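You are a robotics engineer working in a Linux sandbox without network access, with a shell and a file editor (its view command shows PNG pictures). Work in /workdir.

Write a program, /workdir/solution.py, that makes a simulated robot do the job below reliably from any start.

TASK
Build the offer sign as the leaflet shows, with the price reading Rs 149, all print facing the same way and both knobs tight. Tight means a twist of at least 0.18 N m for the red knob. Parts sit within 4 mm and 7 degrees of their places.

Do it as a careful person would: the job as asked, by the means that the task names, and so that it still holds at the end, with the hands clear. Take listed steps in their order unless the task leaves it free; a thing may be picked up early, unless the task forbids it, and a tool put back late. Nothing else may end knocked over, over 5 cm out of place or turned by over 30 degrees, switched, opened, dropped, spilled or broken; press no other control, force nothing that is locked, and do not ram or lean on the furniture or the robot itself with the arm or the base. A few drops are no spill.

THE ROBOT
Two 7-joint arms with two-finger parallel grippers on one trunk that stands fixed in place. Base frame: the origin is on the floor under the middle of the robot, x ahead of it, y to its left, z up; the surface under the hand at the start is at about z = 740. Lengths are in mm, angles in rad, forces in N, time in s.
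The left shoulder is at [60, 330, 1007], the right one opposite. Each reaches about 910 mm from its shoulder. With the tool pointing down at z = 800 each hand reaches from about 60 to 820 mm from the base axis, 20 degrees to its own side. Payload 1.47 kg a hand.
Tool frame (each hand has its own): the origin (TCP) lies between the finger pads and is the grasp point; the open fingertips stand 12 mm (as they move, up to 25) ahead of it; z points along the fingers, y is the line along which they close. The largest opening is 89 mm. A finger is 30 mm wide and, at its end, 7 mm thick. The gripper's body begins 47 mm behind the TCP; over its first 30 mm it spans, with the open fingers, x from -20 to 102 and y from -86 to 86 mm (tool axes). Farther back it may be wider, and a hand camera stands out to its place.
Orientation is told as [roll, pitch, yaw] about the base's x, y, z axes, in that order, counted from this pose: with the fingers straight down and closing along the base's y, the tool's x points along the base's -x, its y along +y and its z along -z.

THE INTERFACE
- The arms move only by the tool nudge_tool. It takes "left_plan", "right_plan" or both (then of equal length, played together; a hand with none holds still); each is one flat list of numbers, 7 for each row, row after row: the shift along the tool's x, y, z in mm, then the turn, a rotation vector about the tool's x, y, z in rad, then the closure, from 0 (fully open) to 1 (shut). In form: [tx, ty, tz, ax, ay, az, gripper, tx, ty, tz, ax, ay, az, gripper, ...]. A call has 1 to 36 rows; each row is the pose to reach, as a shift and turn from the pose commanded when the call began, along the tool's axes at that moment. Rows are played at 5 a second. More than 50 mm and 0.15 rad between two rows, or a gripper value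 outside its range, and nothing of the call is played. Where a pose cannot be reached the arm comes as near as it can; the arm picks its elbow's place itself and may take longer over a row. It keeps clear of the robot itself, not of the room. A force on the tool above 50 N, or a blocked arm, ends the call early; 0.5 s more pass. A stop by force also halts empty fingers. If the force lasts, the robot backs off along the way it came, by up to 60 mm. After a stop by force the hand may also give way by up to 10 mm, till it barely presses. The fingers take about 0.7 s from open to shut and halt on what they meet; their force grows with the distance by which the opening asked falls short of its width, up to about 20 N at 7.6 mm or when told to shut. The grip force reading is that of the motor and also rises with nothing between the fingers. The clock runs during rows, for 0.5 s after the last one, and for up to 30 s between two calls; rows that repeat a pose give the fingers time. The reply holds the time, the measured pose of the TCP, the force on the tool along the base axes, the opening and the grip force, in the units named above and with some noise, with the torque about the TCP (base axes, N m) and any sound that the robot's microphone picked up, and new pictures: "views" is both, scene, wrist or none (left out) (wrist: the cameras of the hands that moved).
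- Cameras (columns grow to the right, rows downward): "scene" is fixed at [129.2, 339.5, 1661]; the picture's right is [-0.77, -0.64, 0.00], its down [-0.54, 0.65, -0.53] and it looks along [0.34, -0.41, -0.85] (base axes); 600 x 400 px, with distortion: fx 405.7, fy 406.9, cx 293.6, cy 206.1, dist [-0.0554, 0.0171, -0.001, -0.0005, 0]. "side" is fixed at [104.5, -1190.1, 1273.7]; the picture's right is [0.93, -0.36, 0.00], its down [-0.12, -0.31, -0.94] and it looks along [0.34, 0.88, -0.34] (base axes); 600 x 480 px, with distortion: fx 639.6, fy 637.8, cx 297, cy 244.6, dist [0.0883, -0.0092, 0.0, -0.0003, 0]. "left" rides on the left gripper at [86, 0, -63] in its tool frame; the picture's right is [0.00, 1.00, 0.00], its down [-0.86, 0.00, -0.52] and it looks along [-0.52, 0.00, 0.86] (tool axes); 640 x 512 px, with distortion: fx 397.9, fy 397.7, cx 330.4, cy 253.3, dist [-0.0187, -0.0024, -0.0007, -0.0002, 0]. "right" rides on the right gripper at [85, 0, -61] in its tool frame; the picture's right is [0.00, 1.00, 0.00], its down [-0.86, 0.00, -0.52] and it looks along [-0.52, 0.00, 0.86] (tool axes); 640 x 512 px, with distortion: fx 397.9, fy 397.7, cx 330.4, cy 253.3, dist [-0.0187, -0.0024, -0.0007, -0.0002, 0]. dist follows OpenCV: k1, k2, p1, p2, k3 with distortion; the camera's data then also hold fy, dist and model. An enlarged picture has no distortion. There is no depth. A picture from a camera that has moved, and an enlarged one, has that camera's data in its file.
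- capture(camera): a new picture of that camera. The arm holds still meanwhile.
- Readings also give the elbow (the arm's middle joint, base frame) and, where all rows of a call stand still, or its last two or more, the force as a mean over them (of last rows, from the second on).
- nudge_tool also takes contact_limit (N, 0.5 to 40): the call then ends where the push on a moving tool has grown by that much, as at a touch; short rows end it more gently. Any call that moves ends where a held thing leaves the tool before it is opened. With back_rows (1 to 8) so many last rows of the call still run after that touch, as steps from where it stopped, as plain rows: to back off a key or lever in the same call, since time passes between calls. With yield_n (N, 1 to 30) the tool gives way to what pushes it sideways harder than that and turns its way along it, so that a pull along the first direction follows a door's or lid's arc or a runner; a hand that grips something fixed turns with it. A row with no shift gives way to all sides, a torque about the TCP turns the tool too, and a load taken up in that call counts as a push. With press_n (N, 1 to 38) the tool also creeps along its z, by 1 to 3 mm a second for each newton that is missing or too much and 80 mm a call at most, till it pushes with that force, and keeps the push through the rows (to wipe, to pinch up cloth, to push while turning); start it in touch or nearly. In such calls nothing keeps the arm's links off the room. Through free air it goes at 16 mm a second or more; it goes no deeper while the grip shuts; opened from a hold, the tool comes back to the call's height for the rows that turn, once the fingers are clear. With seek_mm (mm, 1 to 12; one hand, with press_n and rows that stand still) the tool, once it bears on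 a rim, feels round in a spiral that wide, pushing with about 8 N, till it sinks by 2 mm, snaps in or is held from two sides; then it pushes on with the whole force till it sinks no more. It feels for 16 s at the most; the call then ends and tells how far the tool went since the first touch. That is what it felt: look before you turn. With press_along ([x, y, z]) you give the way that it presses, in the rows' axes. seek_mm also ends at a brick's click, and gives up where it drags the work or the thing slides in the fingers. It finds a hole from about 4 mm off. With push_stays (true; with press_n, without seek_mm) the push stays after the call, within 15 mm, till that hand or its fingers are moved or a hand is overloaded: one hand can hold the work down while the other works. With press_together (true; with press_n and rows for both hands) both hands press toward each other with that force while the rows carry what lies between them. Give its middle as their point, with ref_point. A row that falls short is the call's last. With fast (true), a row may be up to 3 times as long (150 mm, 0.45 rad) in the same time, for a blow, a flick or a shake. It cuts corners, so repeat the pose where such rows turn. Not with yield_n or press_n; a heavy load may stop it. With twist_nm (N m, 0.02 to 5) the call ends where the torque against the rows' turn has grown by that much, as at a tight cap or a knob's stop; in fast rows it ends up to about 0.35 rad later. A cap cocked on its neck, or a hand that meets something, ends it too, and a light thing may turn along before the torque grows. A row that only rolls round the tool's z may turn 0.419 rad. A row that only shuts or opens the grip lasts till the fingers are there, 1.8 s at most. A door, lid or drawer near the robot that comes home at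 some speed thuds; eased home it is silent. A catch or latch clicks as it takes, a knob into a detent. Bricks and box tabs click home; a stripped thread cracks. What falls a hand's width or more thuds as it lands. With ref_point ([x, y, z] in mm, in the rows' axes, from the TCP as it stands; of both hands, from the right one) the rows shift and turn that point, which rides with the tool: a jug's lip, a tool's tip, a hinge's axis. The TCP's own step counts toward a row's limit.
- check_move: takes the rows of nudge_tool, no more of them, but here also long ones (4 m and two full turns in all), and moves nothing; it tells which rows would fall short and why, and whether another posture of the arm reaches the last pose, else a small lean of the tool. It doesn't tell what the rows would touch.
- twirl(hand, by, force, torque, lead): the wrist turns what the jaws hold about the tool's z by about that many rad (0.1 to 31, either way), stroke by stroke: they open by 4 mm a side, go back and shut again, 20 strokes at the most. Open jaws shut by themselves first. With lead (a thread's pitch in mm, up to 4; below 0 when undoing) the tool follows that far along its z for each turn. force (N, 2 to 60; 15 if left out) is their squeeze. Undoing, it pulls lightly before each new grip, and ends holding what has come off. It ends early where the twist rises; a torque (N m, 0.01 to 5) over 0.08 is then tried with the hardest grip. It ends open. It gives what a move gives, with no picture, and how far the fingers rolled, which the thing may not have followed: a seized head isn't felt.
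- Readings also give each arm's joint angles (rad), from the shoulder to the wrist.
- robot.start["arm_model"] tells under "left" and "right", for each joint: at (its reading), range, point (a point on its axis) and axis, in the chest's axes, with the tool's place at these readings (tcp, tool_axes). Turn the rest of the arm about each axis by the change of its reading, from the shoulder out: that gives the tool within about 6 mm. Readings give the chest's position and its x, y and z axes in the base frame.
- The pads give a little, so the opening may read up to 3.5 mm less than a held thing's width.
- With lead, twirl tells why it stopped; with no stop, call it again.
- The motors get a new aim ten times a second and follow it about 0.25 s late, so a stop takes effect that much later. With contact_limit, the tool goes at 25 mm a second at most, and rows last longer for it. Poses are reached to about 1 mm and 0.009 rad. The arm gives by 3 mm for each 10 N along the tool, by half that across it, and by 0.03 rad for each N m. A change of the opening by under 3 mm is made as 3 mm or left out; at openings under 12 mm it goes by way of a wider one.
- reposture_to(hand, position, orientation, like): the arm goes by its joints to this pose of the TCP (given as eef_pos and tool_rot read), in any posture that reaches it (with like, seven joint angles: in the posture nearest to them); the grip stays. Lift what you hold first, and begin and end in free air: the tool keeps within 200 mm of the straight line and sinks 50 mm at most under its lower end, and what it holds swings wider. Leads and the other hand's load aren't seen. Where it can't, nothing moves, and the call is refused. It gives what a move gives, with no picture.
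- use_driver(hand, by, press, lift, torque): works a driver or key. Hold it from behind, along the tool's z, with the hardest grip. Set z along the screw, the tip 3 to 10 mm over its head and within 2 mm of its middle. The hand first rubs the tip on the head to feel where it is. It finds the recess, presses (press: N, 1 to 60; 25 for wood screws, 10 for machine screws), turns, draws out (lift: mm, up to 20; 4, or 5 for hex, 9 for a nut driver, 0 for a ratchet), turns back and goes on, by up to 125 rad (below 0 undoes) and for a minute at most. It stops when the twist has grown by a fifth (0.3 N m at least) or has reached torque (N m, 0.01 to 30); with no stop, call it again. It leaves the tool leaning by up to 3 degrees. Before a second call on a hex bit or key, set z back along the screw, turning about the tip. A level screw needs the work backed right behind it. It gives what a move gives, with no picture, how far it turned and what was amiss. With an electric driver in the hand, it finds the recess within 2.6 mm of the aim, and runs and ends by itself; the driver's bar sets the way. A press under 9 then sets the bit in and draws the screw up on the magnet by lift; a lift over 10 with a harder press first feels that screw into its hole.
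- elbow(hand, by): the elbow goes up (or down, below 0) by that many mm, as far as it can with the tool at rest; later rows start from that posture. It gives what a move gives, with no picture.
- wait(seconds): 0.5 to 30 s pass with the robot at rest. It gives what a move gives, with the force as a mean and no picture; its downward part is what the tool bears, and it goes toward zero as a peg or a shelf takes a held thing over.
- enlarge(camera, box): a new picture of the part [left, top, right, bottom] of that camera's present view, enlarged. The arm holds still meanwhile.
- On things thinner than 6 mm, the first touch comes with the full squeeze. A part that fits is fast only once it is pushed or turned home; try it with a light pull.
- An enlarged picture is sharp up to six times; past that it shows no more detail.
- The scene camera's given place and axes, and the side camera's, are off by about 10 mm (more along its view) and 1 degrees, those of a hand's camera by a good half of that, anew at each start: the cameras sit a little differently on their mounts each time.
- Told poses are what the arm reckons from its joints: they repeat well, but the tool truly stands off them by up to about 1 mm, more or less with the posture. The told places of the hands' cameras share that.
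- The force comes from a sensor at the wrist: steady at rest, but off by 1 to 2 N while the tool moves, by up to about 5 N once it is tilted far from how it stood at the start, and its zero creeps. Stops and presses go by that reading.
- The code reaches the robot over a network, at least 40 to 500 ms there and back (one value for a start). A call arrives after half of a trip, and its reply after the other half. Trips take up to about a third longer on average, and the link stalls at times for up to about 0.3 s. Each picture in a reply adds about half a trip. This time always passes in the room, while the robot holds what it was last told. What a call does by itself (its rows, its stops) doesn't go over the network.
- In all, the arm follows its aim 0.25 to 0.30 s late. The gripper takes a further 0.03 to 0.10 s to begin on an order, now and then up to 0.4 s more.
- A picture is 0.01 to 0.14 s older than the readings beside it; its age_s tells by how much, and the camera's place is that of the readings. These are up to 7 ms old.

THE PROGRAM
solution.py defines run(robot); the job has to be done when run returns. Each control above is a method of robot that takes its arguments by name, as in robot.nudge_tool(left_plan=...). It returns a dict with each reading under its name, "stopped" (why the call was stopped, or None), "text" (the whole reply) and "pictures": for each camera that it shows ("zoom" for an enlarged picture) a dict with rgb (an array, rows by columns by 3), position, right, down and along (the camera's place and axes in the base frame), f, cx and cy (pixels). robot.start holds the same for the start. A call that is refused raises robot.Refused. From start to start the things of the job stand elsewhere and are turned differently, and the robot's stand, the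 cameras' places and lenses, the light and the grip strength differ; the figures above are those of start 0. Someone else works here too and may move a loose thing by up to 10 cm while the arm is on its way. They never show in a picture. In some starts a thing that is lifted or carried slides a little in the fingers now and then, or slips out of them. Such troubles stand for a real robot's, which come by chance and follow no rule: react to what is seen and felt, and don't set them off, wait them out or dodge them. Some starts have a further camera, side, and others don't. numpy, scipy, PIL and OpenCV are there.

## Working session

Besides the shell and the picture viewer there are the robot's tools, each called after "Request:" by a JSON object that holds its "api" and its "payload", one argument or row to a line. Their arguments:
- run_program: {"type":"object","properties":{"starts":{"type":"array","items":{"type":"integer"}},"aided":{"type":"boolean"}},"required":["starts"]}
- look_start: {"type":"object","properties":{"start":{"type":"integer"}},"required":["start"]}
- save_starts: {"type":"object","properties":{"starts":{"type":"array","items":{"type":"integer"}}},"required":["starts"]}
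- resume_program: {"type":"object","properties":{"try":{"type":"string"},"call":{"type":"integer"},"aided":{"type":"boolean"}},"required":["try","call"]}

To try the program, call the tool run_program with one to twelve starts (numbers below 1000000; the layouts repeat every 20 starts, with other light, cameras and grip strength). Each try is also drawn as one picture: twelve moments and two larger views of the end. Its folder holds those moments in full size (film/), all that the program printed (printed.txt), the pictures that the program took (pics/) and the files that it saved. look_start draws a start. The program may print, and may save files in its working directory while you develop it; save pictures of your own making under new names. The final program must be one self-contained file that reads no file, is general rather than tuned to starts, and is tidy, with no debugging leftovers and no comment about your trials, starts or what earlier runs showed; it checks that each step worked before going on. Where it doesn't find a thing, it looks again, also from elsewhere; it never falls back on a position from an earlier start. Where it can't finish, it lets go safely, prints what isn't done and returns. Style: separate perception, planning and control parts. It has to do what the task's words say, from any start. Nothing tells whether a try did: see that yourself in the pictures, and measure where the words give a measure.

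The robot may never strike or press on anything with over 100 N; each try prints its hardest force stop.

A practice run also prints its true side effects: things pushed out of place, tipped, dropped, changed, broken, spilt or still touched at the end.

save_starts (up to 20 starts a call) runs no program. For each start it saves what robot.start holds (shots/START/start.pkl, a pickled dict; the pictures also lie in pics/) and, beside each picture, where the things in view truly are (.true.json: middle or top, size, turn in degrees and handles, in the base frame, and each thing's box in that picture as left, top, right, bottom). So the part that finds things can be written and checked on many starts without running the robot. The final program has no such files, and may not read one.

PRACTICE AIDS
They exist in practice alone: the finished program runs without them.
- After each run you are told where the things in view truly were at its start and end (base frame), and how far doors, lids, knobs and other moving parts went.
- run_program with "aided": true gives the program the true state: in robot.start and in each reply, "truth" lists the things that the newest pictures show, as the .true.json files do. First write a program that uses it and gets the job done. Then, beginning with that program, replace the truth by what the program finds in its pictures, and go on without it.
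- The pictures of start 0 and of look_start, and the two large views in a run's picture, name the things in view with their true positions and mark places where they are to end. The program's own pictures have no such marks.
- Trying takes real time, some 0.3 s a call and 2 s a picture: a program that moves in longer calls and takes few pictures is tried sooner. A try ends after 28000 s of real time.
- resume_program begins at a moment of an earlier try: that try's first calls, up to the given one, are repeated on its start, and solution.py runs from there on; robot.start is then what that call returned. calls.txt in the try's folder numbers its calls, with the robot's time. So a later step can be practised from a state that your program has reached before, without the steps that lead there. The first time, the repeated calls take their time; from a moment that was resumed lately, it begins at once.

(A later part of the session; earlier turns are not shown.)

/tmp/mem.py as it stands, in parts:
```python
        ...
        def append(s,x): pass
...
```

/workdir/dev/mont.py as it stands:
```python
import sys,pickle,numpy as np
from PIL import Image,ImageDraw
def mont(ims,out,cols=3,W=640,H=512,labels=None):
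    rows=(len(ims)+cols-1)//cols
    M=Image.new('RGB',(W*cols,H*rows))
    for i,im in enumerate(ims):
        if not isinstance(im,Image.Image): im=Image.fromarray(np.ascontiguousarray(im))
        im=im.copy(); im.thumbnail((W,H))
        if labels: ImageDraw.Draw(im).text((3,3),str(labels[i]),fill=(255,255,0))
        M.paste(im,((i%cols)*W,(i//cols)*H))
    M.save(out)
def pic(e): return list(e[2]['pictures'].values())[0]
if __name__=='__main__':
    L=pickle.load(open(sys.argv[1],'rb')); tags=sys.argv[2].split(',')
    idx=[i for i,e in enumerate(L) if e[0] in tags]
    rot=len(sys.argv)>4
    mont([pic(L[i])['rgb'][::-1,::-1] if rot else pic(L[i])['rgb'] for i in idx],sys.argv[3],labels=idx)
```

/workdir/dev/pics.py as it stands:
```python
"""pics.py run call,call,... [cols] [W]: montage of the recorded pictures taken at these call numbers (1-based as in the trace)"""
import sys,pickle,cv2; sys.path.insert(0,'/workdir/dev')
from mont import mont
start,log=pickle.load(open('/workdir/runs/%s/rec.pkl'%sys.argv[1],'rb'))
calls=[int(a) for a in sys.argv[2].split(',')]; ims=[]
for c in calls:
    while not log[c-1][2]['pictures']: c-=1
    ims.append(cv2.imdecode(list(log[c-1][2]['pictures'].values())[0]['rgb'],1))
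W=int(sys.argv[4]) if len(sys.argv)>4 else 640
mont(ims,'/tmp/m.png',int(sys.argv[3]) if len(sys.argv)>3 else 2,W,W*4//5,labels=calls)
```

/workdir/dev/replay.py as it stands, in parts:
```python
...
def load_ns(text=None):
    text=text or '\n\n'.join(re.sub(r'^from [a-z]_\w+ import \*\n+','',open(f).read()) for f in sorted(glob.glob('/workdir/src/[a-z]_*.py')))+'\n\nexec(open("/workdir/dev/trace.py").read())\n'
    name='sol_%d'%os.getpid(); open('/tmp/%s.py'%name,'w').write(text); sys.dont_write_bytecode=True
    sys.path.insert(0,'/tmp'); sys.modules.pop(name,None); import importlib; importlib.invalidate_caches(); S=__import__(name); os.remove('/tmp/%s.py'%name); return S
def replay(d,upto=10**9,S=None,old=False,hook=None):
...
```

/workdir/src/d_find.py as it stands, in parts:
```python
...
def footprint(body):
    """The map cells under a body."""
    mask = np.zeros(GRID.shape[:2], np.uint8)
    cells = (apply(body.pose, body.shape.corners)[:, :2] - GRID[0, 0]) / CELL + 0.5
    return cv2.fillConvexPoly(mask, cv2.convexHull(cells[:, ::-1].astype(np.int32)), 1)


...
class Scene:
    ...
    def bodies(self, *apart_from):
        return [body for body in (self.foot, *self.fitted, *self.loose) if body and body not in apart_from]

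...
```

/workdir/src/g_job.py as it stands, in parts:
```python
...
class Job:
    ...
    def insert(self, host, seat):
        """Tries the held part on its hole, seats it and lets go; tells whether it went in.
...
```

Request:
{"api": "run_program", "payload": {
  "starts": [282,284,286,287,288,289,291,292,295,301,306,307]
}}

```text
start 282: the program ran to its end; ended at 1325 s after 727 calls; force stops 0; side effects: none; picture: runs/063_start282/film.png
truly, at the start (base frame, mm): sign foot middle [587.0, 49.0, 757.0], turned -87.0 degrees; sign post middle [500.0, 297.0, 824.0], turned -93.0 degrees; sign post middle [570.0, 294.0, 824.0], turned -93.0 degrees; red price rail middle [462.0, 291.0, 759.0], turned -94.0 degrees; rupee price block middle [502.0, -212.0, 781.0], turned -93.0 degrees; one price block middle [581.0, -141.0, 781.0], turned -93.0 degrees; four price block middle [596.0, -313.0, 779.0], turned 177.0 degrees; nine price block middle [506.0, -137.0, 781.0], turned -93.0 degrees; black top rail middle [689.0, 245.0, 764.0], turned -88.0 degrees; offer poster middle [651.0, -217.0, 781.0], turned -93.0 degrees; red knob middle [448.0, -166.0, 754.0], turned 87.0 degrees; red knob middle [443.0, -246.0, 754.0], turned 87.0 degrees; seven price block middle [498.0, -284.0, 781.0], turned -93.0 degrees; five price block middle [577.0, -213.0, 781.0], turned -93.0 degrees; price block tray middle [542.0, -211.0, 752.0], turned -93.0 degrees
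truly, at the end (base frame, mm): sign foot middle [544.0, 49.0, 757.0], turned -56.0 degrees; sign post middle [600.0, -35.0, 830.0], turned -60.0 degrees; sign post middle [489.0, 132.0, 830.0], turned -150.0 degrees; red price rail middle [544.0, 49.0, 815.0], turned -56.0 degrees; rupee price block middle [512.0, 98.0, 846.0], turned -54.0 degrees; one price block middle [534.0, 64.0, 846.0], turned -54.0 degrees; four price block middle [555.0, 32.0, 846.0], turned -54.0 degrees; nine price block middle [579.0, -2.0, 846.0], turned -54.0 degrees; black top rail middle [544.0, 49.0, 900.0], turned -56.0 degrees; offer poster middle [544.0, 49.0, 932.0], turned -56.0 degrees; red knob middle [489.0, 132.0, 905.0], turned 11.0 degrees; red knob middle [600.0, -35.0, 905.0], turned -176.0 degrees; seven price block middle [497.0, -284.0, 781.0], turned -93.0 degrees; sign frame tray middle [574.0, 369.0, 754.0], turned -93.0 degrees
The sign is built.
sim 1325s cpu 86s calls 724

start 284: the program ran to its end; ended at 1261 s after 702 calls; force stops 0; side effects: none; picture: runs/063_start284/film.png
truly, at the start (base frame, mm): sign foot middle [610.0, -8.0, 757.0], turned 174.0 degrees; sign post middle [508.0, 265.0, 824.0], turned -91.0 degrees; sign post middle [578.0, 263.0, 824.0], turned -91.0 degrees; red price rail middle [543.0, 396.0, 763.0], turned 176.0 degrees; rupee price block middle [517.0, -222.0, 781.0], turned -86.0 degrees; one price block middle [587.0, -142.0, 781.0], turned -86.0 degrees; four price block middle [596.0, -286.0, 781.0], turned -86.0 degrees; nine price block middle [512.0, -147.0, 781.0], turned -86.0 degrees; black top rail middle [554.0, 469.0, 753.0], turned -5.0 degrees; offer poster middle [664.0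, -209.0, 781.0], turned -86.0 degrees; red knob middle [458.0, -182.0, 754.0], turned 94.0 degrees; red knob middle [463.0, -262.0, 754.0], turned 94.0 degrees; seven price block middle [522.0, -294.0, 781.0], turned -86.0 degrees; five price block middle [592.0, -214.0, 781.0], turned -86.0 degrees; price block tray middle [557.0, -216.0, 752.0], turned -86.0 degrees; sign frame tray middle [579.0, 338.0, 754.0], turned -91.0 degrees
truly, at the end (base frame, mm): sign foot middle [540.0, 3.0, 757.0], turned 175.0 degrees; sign post middle [440.0, 12.0, 830.0], turned -99.0 degrees; sign post middle [639.0, -7.0, 830.0], turned -9.0 degrees; red price rail middle [540.0, 2.0, 815.0], turned 174.0 degrees; rupee price block middle [599.0, -3.0, 846.0], turned 177.0 degrees; one price block middle [558.0, 1.0, 846.0], turned 177.0 degrees; four price block middle [520.0, 4.0, 846.0], turned 177.0 degrees; nine price block middle [478.0, 8.0, 846.0], turned 177.0 degrees; black top rail middle [540.0, 2.0, 900.0], turned -5.0 degrees; offer poster middle [539.0, 2.0, 932.0], turned 175.0 degrees; red knob middle [440.0, 12.0, 905.0], turned 65.0 degrees; red knob middle [639.0, -7.0, 905.0], turned 58.0 degrees; seven price block middle [521.0, -294.0, 781.0], turned -86.0 degrees; sign frame tray middle [579.0, 338.0, 754.0], turned -91.0 degrees
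The sign is built.
sim 1261s cpu 81s calls 702

start 286: the program ran to its end; ended at 1658 s after 1034 calls; force stops 0; side effects: none; picture: runs/063_start286/film.png
truly, at the start (base frame, mm): sign foot middle [674.0, -15.0, 757.0], turned 175.0 degrees; sign post middle [605.0, 220.0, 824.0], turned -92.0 degrees; sign post middle [675.0, 217.0, 824.0], turned -92.0 degrees; red price rail middle [660.0, 383.0, 762.0], turned -171.0 degrees; rupee price block middle [614.0, -256.0, 781.0], turned -96.0 degrees; one price block middle [696.0, -188.0, 781.0], turned -96.0 degrees; four price block middle [746.0, -425.0, 750.0], turned 141.0 degrees; nine price block middle [622.0, -181.0, 781.0], turned -96.0 degrees; black top rail middle [523.0, 189.0, 758.0], turned 104.0 degrees; offer poster middle [761.0, -267.0, 781.0], turned -96.0 degrees; red knob middle [562.0, -207.0, 754.0], turned 84.0 degrees; red knob middle [554.0, -287.0, 754.0], turned 84.0 degrees; seven price block middle [607.0, -327.0, 781.0], turned -96.0 degrees; five price block middle [689.0, -260.0, 781.0], turned -96.0 degrees; sign frame tray middle [678.0, 292.0, 754.0], turned -92.0 degrees; price block tray middle [654.0, -257.0, 752.0], turned -96.0 degrees
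truly, at the end (base frame, mm): sign foot middle [505.0, -67.0, 756.0], turned -177.0 degrees; sign post middle [604.0, -62.0, 830.0], turned -87.0 degrees; sign post middle [404.0, -72.0, 827.0], turned -87.0 degrees; red price rail middle [619.0, 474.0, 748.0], turned -177.0 degrees; rupee price block middle [614.0, -256.0, 781.0], turned -96.0 degrees; one price block middle [696.0, -188.0, 781.0], turned -96.0 degrees; four price block middle [746.0, -425.0, 750.0], turned 141.0 degrees; nine price block middle [622.0, -181.0, 781.0], turned -96.0 degrees; black top rail middle [523.0, 189.0, 758.0], turned 104.0 degrees; offer poster middle [761.0, -267.0, 781.0], turned -96.0 degrees; red knob middle [562.0, -207.0, 754.0], turned 84.0 degrees; red knob middle [554.0, -287.0, 754.0], turned 84.0 degrees; seven price block middle [607.0, -327.0, 781.0], turned -96.0 degrees
Stopped, as nothing came of it. Not done: fit the price rail, fit the Rs, fit the 1, fit the 4, fit the 9, fit the top rail, fit the knob, tighten the knob, fit the knob, tighten the knob, fit the poster, check the sign.
sim 1658s cpu 180s calls 1034

start 287: the program ran to its end; ended at 3267 s after 2362 calls; force stops 0; side effects: none; picture: runs/063_start287/film.png
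truly, at the start (base frame, mm): sign foot middle [593.0, -29.0, 757.0], turned -13.0 degrees; sign post middle [478.0, 223.0, 824.0], turned -94.0 degrees; sign post middle [548.0, 219.0, 824.0], turned -94.0 degrees; red price rail middle [550.0, 414.0, 754.0], turned 176.0 degrees; rupee price block middle [536.0, -265.0, 781.0], turned -100.0 degrees; one price block middle [623.0, -204.0, 781.0], turned -100.0 degrees; four price block middle [598.0, -346.0, 781.0], turned -100.0 degrees; nine price block middle [549.0, -191.0, 781.0], turned -100.0 degrees; black top rail middle [553.0, 288.0, 768.0], turned -4.0 degrees; offer poster middle [682.0, -288.0, 781.0], turned -100.0 degrees; red knob middle [488.0, -213.0, 754.0], turned 80.0 degrees; red knob middle [474.0, -292.0, 754.0], turned 80.0 degrees; seven price block middle [524.0, -336.0, 781.0], turned -100.0 degrees; five price block middle [611.0, -275.0, 781.0], turned -100.0 degrees; price block tray middle [576.0, -269.0, 752.0], turned -100.0 degrees; sign frame tray middle [553.0, 293.0, 754.0], turned -94.0 degrees
truly, at the end (base frame, mm): sign foot middle [539.0, 1.0, 757.0], turned -2.0 degrees; sign post middle [639.0, -2.0, 830.0], turned -92.0 degrees; sign post middle [439.0, 4.0, 830.0], turned -92.0 degrees; red price rail middle [540.0, 0.0, 815.0], turned 178.0 degrees; rupee price block middle [446.0, 126.0, 773.0], turned -2.0 degrees; one price block middle [623.0, -204.0, 781.0], turned -100.0 degrees; four price block middle [598.0, -346.0, 781.0], turned -100.0 degrees; nine price block middle [549.0, -191.0, 781.0], turned -100.0 degrees; black top rail middle [554.0, 279.0, 768.0], turned -5.0 degrees; offer poster middle [682.0, -288.0, 781.0], turned -100.0 degrees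; red knob middle [488.0, -213.0, 754.0], turned 80.0 degrees; red knob middle [474.0, -292.0, 754.0], turned 80.0 degrees; seven price block middle [524.0, -336.0, 781.0], turned -100.0 degrees
314s pick !! the fingers didn't close on the price rail
381s pick !! the fingers didn't close on the price rail
452s pick !! the fingers didn't close on the price rail
506s pick !! the fingers met something at the price rail
540s take_anyhow !! the price rail can't be grasped
561s pick !! the fingers met something at the price rail
576s pick !! the fingers met something at the price rail
604s pick !! the price rail has moved
Stopped, as nothing came of it. Not done: fit the Rs, fit the 1, fit the 4, fit the 9, fit the top rail, fit the knob, tighten the knob, fit the knob, tighten the knob, fit the poster, check the sign.
sim 3267s cpu 263s calls 2362

start 288: the program ran to its end; ended at 1405 s after 774 calls; force stops 0; side effects: none; picture: runs/063_start288/film.png
truly, at the start (base frame, mm): sign foot middle [533.0, 43.0, 757.0], turned -17.0 degrees; sign post middle [445.0, 270.0, 824.0], turned -90.0 degrees; sign post middle [515.0, 270.0, 824.0], turned -90.0 degrees; red price rail middle [451.0, 425.0, 763.0], turned -155.0 degrees; rupee price block middle [477.0, -211.0, 781.0], turned -87.0 degrees; one price block middle [549.0, -133.0, 781.0], turned -87.0 degrees; four price block middle [612.0, -335.0, 773.0], turned -18.0 degrees; nine price block middle [474.0, -137.0, 781.0], turned -87.0 degrees; black top rail middle [515.0, 340.0, 768.0], turned 0.0 degrees; offer poster middle [624.0, -202.0, 781.0], turned -87.0 degrees; red knob middle [418.0, -171.0, 754.0], turned 93.0 degrees; red knob middle [422.0, -251.0, 754.0],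 turned 93.0 degrees; sign frame tray middle [515.0, 345.0, 754.0], turned -90.0 degrees; seven price block middle [480.0, -283.0, 781.0], turned -87.0 degrees; five price block middle [552.0, -205.0, 781.0], turned -87.0 degrees; price block tray middle [517.0, -207.0, 752.0], turned -87.0 degrees
truly, at the end (base frame, mm): sign foot middle [512.0, 57.0, 757.0], turned -24.0 degrees; sign post middle [420.0, 98.0, 830.0], turned -117.0 degrees; sign post middle [603.0, 17.0, 830.0], turned 62.0 degrees; red price rail middle [512.0, 57.0, 815.0], turned -24.0 degrees; rupee price block middle [457.0, 81.0, 846.0], turned -21.0 degrees; one price block middle [495.0, 65.0, 846.0], turned -21.0 degrees; four price block middle [530.0, 49.0, 846.0], turned -21.0 degrees; nine price block middle [569.0, 32.0, 846.0], turned -22.0 degrees; black top rail middle [512.0, 57.0, 900.0], turned -23.0 degrees; offer poster middle [512.0, 57.0, 932.0], turned -24.0 degrees; red knob middle [420.0, 98.0, 905.0], turned 43.0 degrees; red knob middle [604.0, 16.0, 905.0], turned 61.0 degrees; seven price block middle [479.0, -283.0, 781.0], turned -87.0 degrees; sign frame tray middle [515.0, 345.0, 754.0], turned -90.0 degrees
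The sign is built.
sim 1404s cpu 90s calls 774

start 289: the program ran to its end; ended at 1445 s after 726 calls; force stops 0; side effects: none; picture: runs/063_start289/film.png
truly, at the start (base frame, mm): sign foot middle [486.0, -98.0, 757.0], turned 155.0 degrees; sign post middle [462.0, 116.0, 824.0], turned -79.0 degrees; sign post middle [530.0, 129.0, 824.0], turned -79.0 degrees; red price rail middle [518.0, 257.0, 763.0], turned 7.0 degrees; rupee price block middle [470.0, -368.0, 781.0], turned -94.0 degrees; one price block middle [551.0, -299.0, 781.0], turned -94.0 degrees; four price block middle [540.0, -443.0, 781.0], turned -94.0 degrees; nine price block middle [476.0, -294.0, 781.0], turned -94.0 degrees; black top rail middle [517.0, 198.0, 768.0], turned 11.0 degrees; offer poster middle [617.0, -377.0, 781.0], turned -94.0 degrees; red knob middle [417.0, -321.0, 754.0], turned 86.0 degrees; red knob middle [410.0, -401.0, 754.0], turned 86.0 degrees; sign frame tray middle [516.0, 203.0, 754.0], turned -79.0 degrees; five price block middle [545.0, -371.0, 781.0], turned -94.0 degrees; seven price block middle [465.0, -440.0, 781.0], turned -94.0 degrees; price block tray middle [510.0, -369.0, 752.0], turned -94.0 degrees
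truly, at the end (base frame, mm): sign foot middle [475.0, -69.0, 757.0], turned 171.0 degrees; sign post middle [574.0, -84.0, 830.0], turned -102.0 degrees; sign post middle [377.0, -53.0, 830.0], turned -103.0 degrees; red price rail middle [476.0, -69.0, 815.0], turned 171.0 degrees; rupee price block middle [534.0, -78.0, 846.0], turned 173.0 degrees; one price block middle [494.0, -72.0, 846.0], turned 173.0 degrees; four price block middle [456.0, -66.0, 846.0], turned 173.0 degrees; nine price block middle [414.0, -59.0, 846.0], turned 173.0 degrees; black top rail middle [475.0, -69.0, 900.0], turned -8.0 degrees; offer poster middle [476.0, -69.0, 932.0], turned 172.0 degrees; red knob middle [574.0, -84.0, 905.0], turned 54.0 degrees; red knob middle [377.0, -53.0, 905.0], turned 51.0 degrees; seven price block middle [464.0, -440.0, 781.0], turned -94.0 degrees; five price block middle [544.0, -371.0, 781.0], turned -94.0 degrees; price block tray middle [509.0, -368.0, 752.0], turned -94.0 degrees
The sign is built.
sim 1445s cpu 84s calls 726

start 291: the program ran to its end; ended at 1395 s after 785 calls; force stops 0; side effects: none; picture: runs/063_start291/film.png
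truly, at the start (base frame, mm): sign foot middle [532.0, 83.0, 757.0], turned -16.0 degrees; sign post middle [426.0, 347.0, 824.0], turned -106.0 degrees; sign post middle [493.0, 328.0, 824.0], turned -106.0 degrees; red price rail middle [583.0, 475.0, 763.0], turned -178.0 degrees; rupee price block middle [491.0, -157.0, 781.0], turned -97.0 degrees; one price block middle [575.0, -92.0, 781.0], turned -97.0 degrees; four price block middle [557.0, -234.0, 781.0], turned -97.0 degrees; nine price block middle [501.0, -82.0, 781.0], turned -97.0 degrees; black top rail middle [512.0, 395.0, 768.0], turned -16.0 degrees; offer poster middle [638.0, -172.0, 781.0], turned -97.0 degrees; red knob middle [440.0, -107.0, 754.0], turned 83.0 degrees; red knob middle [430.0, -186.0, 754.0], turned 83.0 degrees; seven price block middle [482.0, -228.0, 781.0], turned -97.0 degrees; five price block middle [566.0, -163.0, 781.0], turned -97.0 degrees; price block tray middle [531.0, -159.0, 752.0], turned -97.0 degrees; sign frame tray middle [513.0, 400.0, 754.0], turned -106.0 degrees
truly, at the end (base frame, mm): sign foot middle [515.0, 79.0, 757.0], turned -22.0 degrees; sign post middle [422.0, 116.0, 830.0], turned -115.0 degrees; sign post middle [607.0, 41.0, 830.0], turned 64.0 degrees; red price rail middle [515.0, 79.0, 815.0], turned -22.0 degrees; rupee price block middle [459.0, 101.0, 846.0], turned -20.0 degrees; one price block middle [497.0, 86.0, 846.0], turned -20.0 degrees; four price block middle [532.0, 71.0, 846.0], turned -20.0 degrees; nine price block middle [572.0, 56.0, 846.0], turned -19.0 degrees; black top rail middle [514.0, 79.0, 900.0], turned -22.0 degrees; offer poster middle [513.0, 79.0, 932.0], turned -22.0 degrees; red knob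 middle [607.0, 41.0, 905.0], turned 72.0 degrees; red knob middle [422.0, 116.0, 905.0], turned 36.0 degrees; sign frame tray middle [513.0, 400.0, 754.0], turned -106.0 degrees; seven price block middle [481.0, -228.0, 781.0], turned -97.0 degrees
294s set_down !! the price rail has slipped out
984s pick !! the knob has moved
The sign is built.
sim 1395s cpu 100s calls 785

start 292: the program ran to its end; ended at 1321 s after 714 calls; force stops 0; side effects: none; picture: runs/063_start292/film.png
truly, at the start (base frame, mm): sign foot middle [576.0, -115.0, 757.0], turned 166.0 degrees; sign post middle [504.0, 113.0, 824.0], turned -89.0 degrees; sign post middle [574.0, 114.0, 824.0], turned -89.0 degrees; red price rail middle [513.0, 283.0, 762.0], turned -14.0 degrees; rupee price block middle [546.0, -389.0, 781.0], turned -103.0 degrees; one price block middle [636.0, -333.0, 781.0], turned -103.0 degrees; four price block middle [604.0, -473.0, 781.0], turned -103.0 degrees; nine price block middle [563.0, -316.0, 781.0], turned -103.0 degrees; black top rail middle [654.0, 100.0, 764.0], turned -98.0 degrees; offer poster middle [690.0, -419.0, 781.0], turned -103.0 degrees; red knob middle [501.0, -335.0, 754.0], turned 77.0 degrees; red knob middle [483.0, -412.0, 754.0], turned 77.0 degrees; seven price block middle [530.0, -459.0, 781.0], turned -103.0 degrees; five price block middle [620.0, -403.0, 781.0], turned -103.0 degrees; price block tray middle [586.0, -395.0, 752.0], turned -103.0 degrees; sign frame tray middle [572.0, 189.0, 754.0], turned -89.0 degrees
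truly, at the end (base frame, mm): sign foot middle [443.0, -111.0, 757.0], turned 93.0 degrees; sign post middle [448.0, -211.0, 830.0], turned 0.0 degrees; sign post middle [438.0, -11.0, 830.0], turned -1.0 degrees; red price rail middle [443.0, -111.0, 815.0], turned 93.0 degrees; rupee price block middle [446.0, -171.0, 846.0], turned 95.0 degrees; one price block middle [444.0, -130.0, 846.0], turned 95.0 degrees; four price block middle [442.0, -92.0, 846.0], turned 96.0 degrees; nine price block middle [439.0, -50.0, 846.0], turned 96.0 degrees; black top rail middle [442.0, -112.0, 900.0], turned -87.0 degrees; offer poster middle [442.0, -111.0, 932.0], turned 93.0 degrees; red knob middle [448.0, -211.0, 905.0], turned 153.0 degrees; red knob middle [438.0, -11.0, 905.0], turned 151.0 degrees; seven price block middle [530.0, -459.0, 781.0], turned -103.0 degrees; five price block middle [620.0, -403.0, 781.0], turned -103.0 degrees; price block tray middle [586.0, -395.0, 752.0], turned -103.0 degrees
1315s inspect !! the sign lacks the knob
Stopped, as the sign lacks the knob. Not done: check the sign.
sim 1321s cpu 78s calls 714

start 295: the program ran to its end; ended at 1779 s after 985 calls; force stops 0; side effects: none; picture: runs/063_start295/film.png
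truly, at the start (base frame, mm): sign foot middle [589.0, 67.0, 757.0], turned 3.0 degrees; sign post middle [553.0, 300.0, 824.0], turned -101.0 degrees; sign post middle [621.0, 287.0, 824.0], turned -101.0 degrees; red price rail middle [648.0, 425.0, 763.0], turned -11.0 degrees; rupee price block middle [593.0, -227.0, 781.0], turned -99.0 degrees; one price block middle [680.0, -165.0, 781.0], turned -99.0 degrees; four price block middle [696.0, -314.0, 766.0], turned -99.0 degrees; nine price block middle [606.0, -153.0, 781.0], turned -99.0 degrees; black top rail middle [635.0, 356.0, 768.0], turned -11.0 degrees; offer poster middle [741.0, -248.0, 781.0], turned -99.0 degrees; red knob middle [544.0, -175.0, 754.0], turned 81.0 degrees; red knob middle [531.0, -254.0, 754.0], turned 81.0 degrees; seven price block middle [581.0, -298.0, 781.0], turned -99.0 degrees; five price block middle [668.0, -236.0, 781.0], turned -99.0 degrees; price block tray middle [633.0, -230.0, 752.0], turned -99.0 degrees; sign frame tray middle [635.0, 361.0, 754.0], turned -101.0 degrees
truly, at the end (base frame, mm): sign foot middle [543.0, 23.0, 757.0], turned -43.0 degrees; sign post middle [616.0, -45.0, 830.0], turned -137.0 degrees; sign post middle [470.0, 92.0, 830.0], turned -135.0 degrees; red price rail middle [543.0, 23.0, 815.0], turned -43.0 degrees; rupee price block middle [499.0, 64.0, 846.0], turned -41.0 degrees; one price block middle [530.0, 36.0, 846.0], turned -41.0 degrees; four price block middle [558.0, 10.0, 846.0], turned -41.0 degrees; nine price block middle [589.0, -19.0, 846.0], turned -41.0 degrees; black top rail middle [544.0, 23.0, 900.0], turned -43.0 degrees; offer poster middle [544.0, 23.0, 932.0], turned -43.0 degrees; red knob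 middle [616.0, -45.0, 905.0], turned 40.0 degrees; red knob middle [470.0, 92.0, 905.0], turned 11.0 degrees; seven price block middle [581.0, -298.0, 781.0], turned -99.0 degrees
1190s pick !! the fingers didn't close on the knob
The sign is built.
sim 1779s cpu 87s calls 985

start 301: the program ran to its end; ended at 1539 s after 783 calls; force stops 0; side effects: none; picture: runs/063_start301/film.png
truly, at the start (base frame, mm): sign foot middle [686.0, -22.0, 757.0], turned -130.0 degrees; sign post middle [567.0, 193.0, 824.0], turned -91.0 degrees; sign post middle [637.0, 193.0, 824.0], turned -91.0 degrees; red price rail middle [659.0, 341.0, 763.0], turned 13.0 degrees; rupee price block middle [628.0, -305.0, 781.0], turned -91.0 degrees; one price block middle [704.0, -231.0, 781.0], turned -91.0 degrees; four price block middle [702.0, -375.0, 781.0], turned -91.0 degrees; nine price block middle [629.0, -230.0, 781.0], turned -91.0 degrees; black top rail middle [637.0, 263.0, 768.0], turned -1.0 degrees; offer poster middle [775.0, -304.0, 781.0], turned -91.0 degrees; red knob middle [572.0, -261.0, 754.0], turned 89.0 degrees; red knob middle [570.0, -341.0, 754.0], turned 89.0 degrees; seven price block middle [627.0, -377.0, 781.0], turned -91.0 degrees; five price block middle [703.0, -303.0, 781.0], turned -91.0 degrees; price block tray middle [668.0, -303.0, 752.0], turned -91.0 degrees; sign frame tray middle [637.0, 268.0, 754.0], turned -91.0 degrees
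truly, at the end (base frame, mm): sign foot middle [547.0, -6.0, 757.0], turned -93.0 degrees; sign post middle [542.0, -106.0, 830.0], turned -97.0 degrees; sign post middle [552.0, 94.0, 830.0], turned 174.0 degrees; red price rail middle [547.0, -6.0, 815.0], turned -93.0 degrees; rupee price block middle [549.0, 53.0, 846.0], turned -91.0 degrees; one price block middle [547.0, 13.0, 846.0], turned -90.0 degrees; four price block middle [546.0, -25.0, 846.0], turned -91.0 degrees; nine price block middle [544.0, -68.0, 846.0], turned -90.0 degrees; black top rail middle [546.0, -7.0, 900.0], turned -93.0 degrees; offer poster middle [548.0, -6.0, 932.0], turned -93.0 degrees; red knob middle [552.0, 94.0, 905.0], turned 150.0 degrees; red knob middle [542.0, -106.0, 905.0], turned 147.0 degrees; seven price block middle [595.0, -376.0, 781.0], turned -91.0 degrees
The sign is built.
sim 1539s cpu 101s calls 783

start 306: the program ran to its end; ended at 1490 s after 808 calls; force stops 0; side effects: none; picture: runs/063_start306/film.png
truly, at the start (base frame, mm): sign foot middle [674.0, -15.0, 757.0], turned 175.0 degrees; sign post middle [605.0, 220.0, 824.0], turned -92.0 degrees; sign post middle [675.0, 217.0, 824.0], turned -92.0 degrees; red price rail middle [660.0, 383.0, 762.0], turned -171.0 degrees; rupee price block middle [614.0, -256.0, 781.0], turned -96.0 degrees; one price block middle [696.0, -188.0, 781.0], turned -96.0 degrees; four price block middle [746.0, -425.0, 750.0], turned 141.0 degrees; nine price block middle [622.0, -181.0, 781.0], turned -96.0 degrees; black top rail middle [523.0, 189.0, 758.0], turned 104.0 degrees; offer poster middle [761.0, -267.0, 781.0], turned -96.0 degrees; red knob middle [562.0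, -207.0, 754.0], turned 84.0 degrees; red knob middle [554.0, -287.0, 754.0], turned 84.0 degrees; seven price block middle [607.0, -327.0, 781.0], turned -96.0 degrees; five price block middle [689.0, -260.0, 781.0], turned -96.0 degrees; price block tray middle [654.0, -257.0, 752.0], turned -96.0 degrees; sign frame tray middle [678.0, 292.0, 754.0], turned -92.0 degrees
truly, at the end (base frame, mm): sign foot middle [608.0, -11.0, 757.0], turned 180.0 degrees; sign post middle [709.0, -11.0, 830.0], turned -93.0 degrees; sign post middle [508.0, -10.0, 830.0], turned 176.0 degrees; red price rail middle [608.0, -11.0, 815.0], turned 180.0 degrees; rupee price block middle [668.0, -11.0, 846.0], turned -178.0 degrees; one price block middle [627.0, -11.0, 846.0], turned -178.0 degrees; four price block middle [589.0, -11.0, 846.0], turned -178.0 degrees; nine price block middle [546.0, -10.0, 846.0], turned -178.0 degrees; black top rail middle [608.0, -11.0, 900.0], turned -180.0 degrees; offer poster middle [607.0, -11.0, 932.0], turned -180.0 degrees; red knob middle [508.0, -10.0, 905.0], turned 63.0 degrees; red knob middle [709.0, -11.0, 905.0], turned 87.0 degrees; seven price block middle [607.0, -328.0, 781.0], turned -95.0 degrees
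truly, parts that move: brown sampler box right back ear turns from 90 (shut) to 0 (open) degrees: 0 at the start, 0 to 0 on the way, 0 at the end; brown sampler box right front ear turns from 90 (shut) to 0 (open) degrees: -0 at the start, -0 to -0 on the way, -0 at the end; brown sampler box right side turns from 90 (shut) to 0 (open) degrees: -0 at the start, -0 to -0 on the way, -0 at the end; brown sampler box right lid wing turns from 90 (shut) to 0 (open) degrees: 0 at the start, 0 to 0 on the way, 0 at the end
The sign is built.
sim 1490s cpu 86s calls 804

start 307: the program ran to its end; ended at 1471 s after 773 calls; force stops 0; side effects: none; picture: runs/063_start307/film.png
truly, at the start (base frame, mm): sign foot middle [593.0, -29.0, 757.0], turned -13.0 degrees; sign post middle [478.0, 223.0, 824.0], turned -94.0 degrees; sign post middle [548.0, 219.0, 824.0], turned -94.0 degrees; red price rail middle [550.0, 414.0, 754.0], turned 176.0 degrees; rupee price block middle [536.0, -265.0, 781.0], turned -100.0 degrees; one price block middle [623.0, -204.0, 781.0], turned -100.0 degrees; four price block middle [598.0, -346.0, 781.0], turned -100.0 degrees; nine price block middle [549.0, -191.0, 781.0], turned -100.0 degrees; black top rail middle [553.0, 288.0, 768.0], turned -4.0 degrees; offer poster middle [682.0, -288.0, 781.0], turned -100.0 degrees; red knob middle [488.0, -213.0, 754.0], turned 80.0 degrees; red knob middle [474.0, -292.0, 754.0], turned 80.0 degrees; seven price block middle [524.0, -336.0, 781.0], turned -100.0 degrees; five price block middle [611.0, -275.0, 781.0], turned -100.0 degrees; price block tray middle [576.0, -269.0, 752.0], turned -100.0 degrees; sign frame tray middle [553.0, 293.0, 754.0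], turned -94.0 degrees
truly, at the end (base frame, mm): sign foot middle [545.0, -2.0, 757.0], turned -3.0 degrees; sign post middle [445.0, 3.0, 830.0], turned -96.0 degrees; sign post middle [645.0, -8.0, 830.0], turned 83.0 degrees; red price rail middle [545.0, -2.0, 815.0], turned -3.0 degrees; rupee price block middle [486.0, 0.0, 846.0], turned -1.0 degrees; one price block middle [527.0, -1.0, 846.0], turned -1.0 degrees; four price block middle [565.0, -3.0, 846.0], turned 0.0 degrees; nine price block middle [607.0, -6.0, 846.0], turned 0.0 degrees; black top rail middle [546.0, -2.0, 900.0], turned -3.0 degrees; offer poster middle [546.0, -2.0, 932.0], turned -2.0 degrees; red knob middle [645.0, -8.0, 905.0], turned 55.0 degrees; red knob middle [445.0, 3.0, 905.0], turned 61.0 degrees; seven price block middle [524.0, -336.0, 781.0], turned -100.0 degrees; sign frame tray middle [553.0, 293.0, 754.0], turned -94.0 degrees
The sign is built.
sim 1470s cpu 88s calls 773
```

```bash
cd /workdir; grep -v "wrench\|follow foot\|park\|unwind\|set_fingers" runs/063_start286/trace.txt | head -14 | cut -c1-200; grep "plan_drag" runs/063_start306/trace.txt runs/056_start266/trace.txt| cut -c1-200; cat > /tmp/a.py <<'E'
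import sys,time; sys.path.insert(0,'/workdir/dev')
from replay import *
from mont import mont
ims=[]
for r in sys.argv[1:]:
    S=replay(r,56); t=S.job.scene.table
    im=np.zeros(t.bare.shape+(3,),np.uint8); im[t.open>0]=(0,0,120); im[t.bare>0]+=np.uint8((0,160,0)); im[t.raised>0]=(200,150,80)
    for b in S.job.scene.bodies(): im[S.footprint(b)>0]=255
    im[S.MAP_X%100==0]//=2
    ims.append(im[::-1,::-1])
mont(ims,'/tmp/m.png',2,816,504,labels=sys.argv[1:])
E
OMP_NUM_THREADS=1 python /tmp/a.py 063_start286 063_start306; cp /tmp/m.png /tmp/m1.png; python dev/pics.py 063_start286 6,10,14,24,28,32 3 540; python -c "
import cv2,numpy as np
a=cv2.imread('/tmp/m1.png');b=cv2.imread('/tmp/m.png');w=min(a.shape[1],b.shape[1]);cv2.imwrite('/tmp/m.png',np.vstack([a[:,:w],b[:,:w]]))"
```

```text
    0 #0 p0 survey
    1 #1 p0  >> elbow {'hand': 'left', 'by': 150} left hand out of reach, approached as far as the arm can: row 1
    2 #2 p0  >> elbow {'hand': 'right', 'by': 150} right hand out of reach, approached as far as the arm can: row 1
   68 #36 p9  calibrate 5 [673.73, -15.2, 740.0] [('jaws 1.00', [0.0, -0.1, 0.0])] [ 4.9  3.9 -0.5 -7.9 -0.2  4.8]
   95 #48 p12  calibrate 5 [674.11, -14.34, 740.0] [('jaws 1.00', [-0.1, -0.0, 0.0])] [ 1.1 -5.2 -6.2  0.   3.4 12.2]
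   95 #48 p12  = take_stock price rail@[659.6, 383.7, 762.3] y8 l1 s0.88 | top rail@[523.3, 189.1, 758.0] y103 l33 s0.85 | poster@[760.6, -267.2, 777.9] y-95 l2 s0.90 | block@[621.3, -181.0, 781.5] y8
   95 #48 p12 draw_foot_near
   95 #48 p12  plan_drag ('left', 'G([100, 0, 41] a[0.0, 0.0, -1.0] w23)', '[674.11, -14.34, 740.0]', 175, '[604.16, -14.05, 740.0]', -179, 11)
  141 #57 p13  find_sign
  154 #64 p15  plan_drag ('left', 'G([100, 0, 41] a[0.0, 0.0, -1.0] w23)', '[615.5, -13.29, 740.0]', 180, '[605.5, -13.28, 740.0]', 180, 4)
  172 #74 p16  find_sign
  185 #81 p18  plan_drag ('left', 'G([100, 0, 41] a[0.0, 0.0, -1.0] w23)', '[609.97, -12.3, 740.0]', 180, '[609.97, -12.3, 740.0]', 180, 4)
  201 #90 p19  find_sign
  227 #104 p23  plan_drag ('right', 'G([-100, 0, 41] a[0.0, 0.0, -1.0] w23)', '[574.4, -72.68, 740.0]', 177, '[494.45, -62.67, 740.0]', -177, 12)
runs/063_start306/trace.txt:  102 #50 p12  plan_drag ('left', 'G([100, 0, 41] a[0.0, 0.0, -1.0] w23)', '[673.81, -14.96, 740.0]', 175, '[603.85, -14.66, 740.0]', -179, 12)
runs/063_start306/trace.txt:  164 #66 p15  plan_drag ('left', 'G([100, 0, 41] a[0.0, 0.0, -1.0] w23)', '[616.99, -13.41, 740.0]', 180, '[606.99, -13.38, 740.0]', 180, 5)
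runs/063_start306/trace.txt:  196 #83 p18  plan_drag ('left', 'G([100, 0, 41] a[0.0, 0.0, -1.0] w23)', '[613.24, -12.31, 740.0]', 180, '[603.24, -12.26, 740.0]', 180, 5)
runs/063_start306/trace.txt:  228 #100 p21  plan_drag ('left', 'G([100, 0, 41] a[0.0, 0.0, -1.0] w23)', '[608.41, -10.91, 740.0]', 180, '[608.41, -10.91, 740.0]', 180, 4)
runs/056_start266/trace.txt:  110 #51 p12  plan_drag ('left', 'G([100, 0, 41] a[0.0, 0.0, -1.0] w23)', '[673.49, -14.79, 740.0]', 175, '[603.54, -14.51, 740.0]', -179, 11)
runs/056_start266/trace.txt:  172 #67 p15  plan_drag ('left', 'G([100, 0, 41] a[0.0, 0.0, -1.0] w23)', '[617.61, -13.24, 740.0]', 180, '[607.61, -13.21, 740.0]', 180, 5)
runs/056_start266/trace.txt:  205 #84 p18  plan_drag ('left', 'G([100, 0, 41] a[0.0, 0.0, -1.0] w23)', '[613.51, -12.37, 740.0]', 180, '[603.51, -12.32, 740.0]', 180, 4)
runs/056_start266/trace.txt:  238 #101 p21  plan_drag ('left', 'G([100, 0, 41] a[0.0, 0.0, -1.0] w23)', '[609.34, -11.37, 740.0]', 180, '[599.34, -11.33, 740.0]', 180, 5)
```

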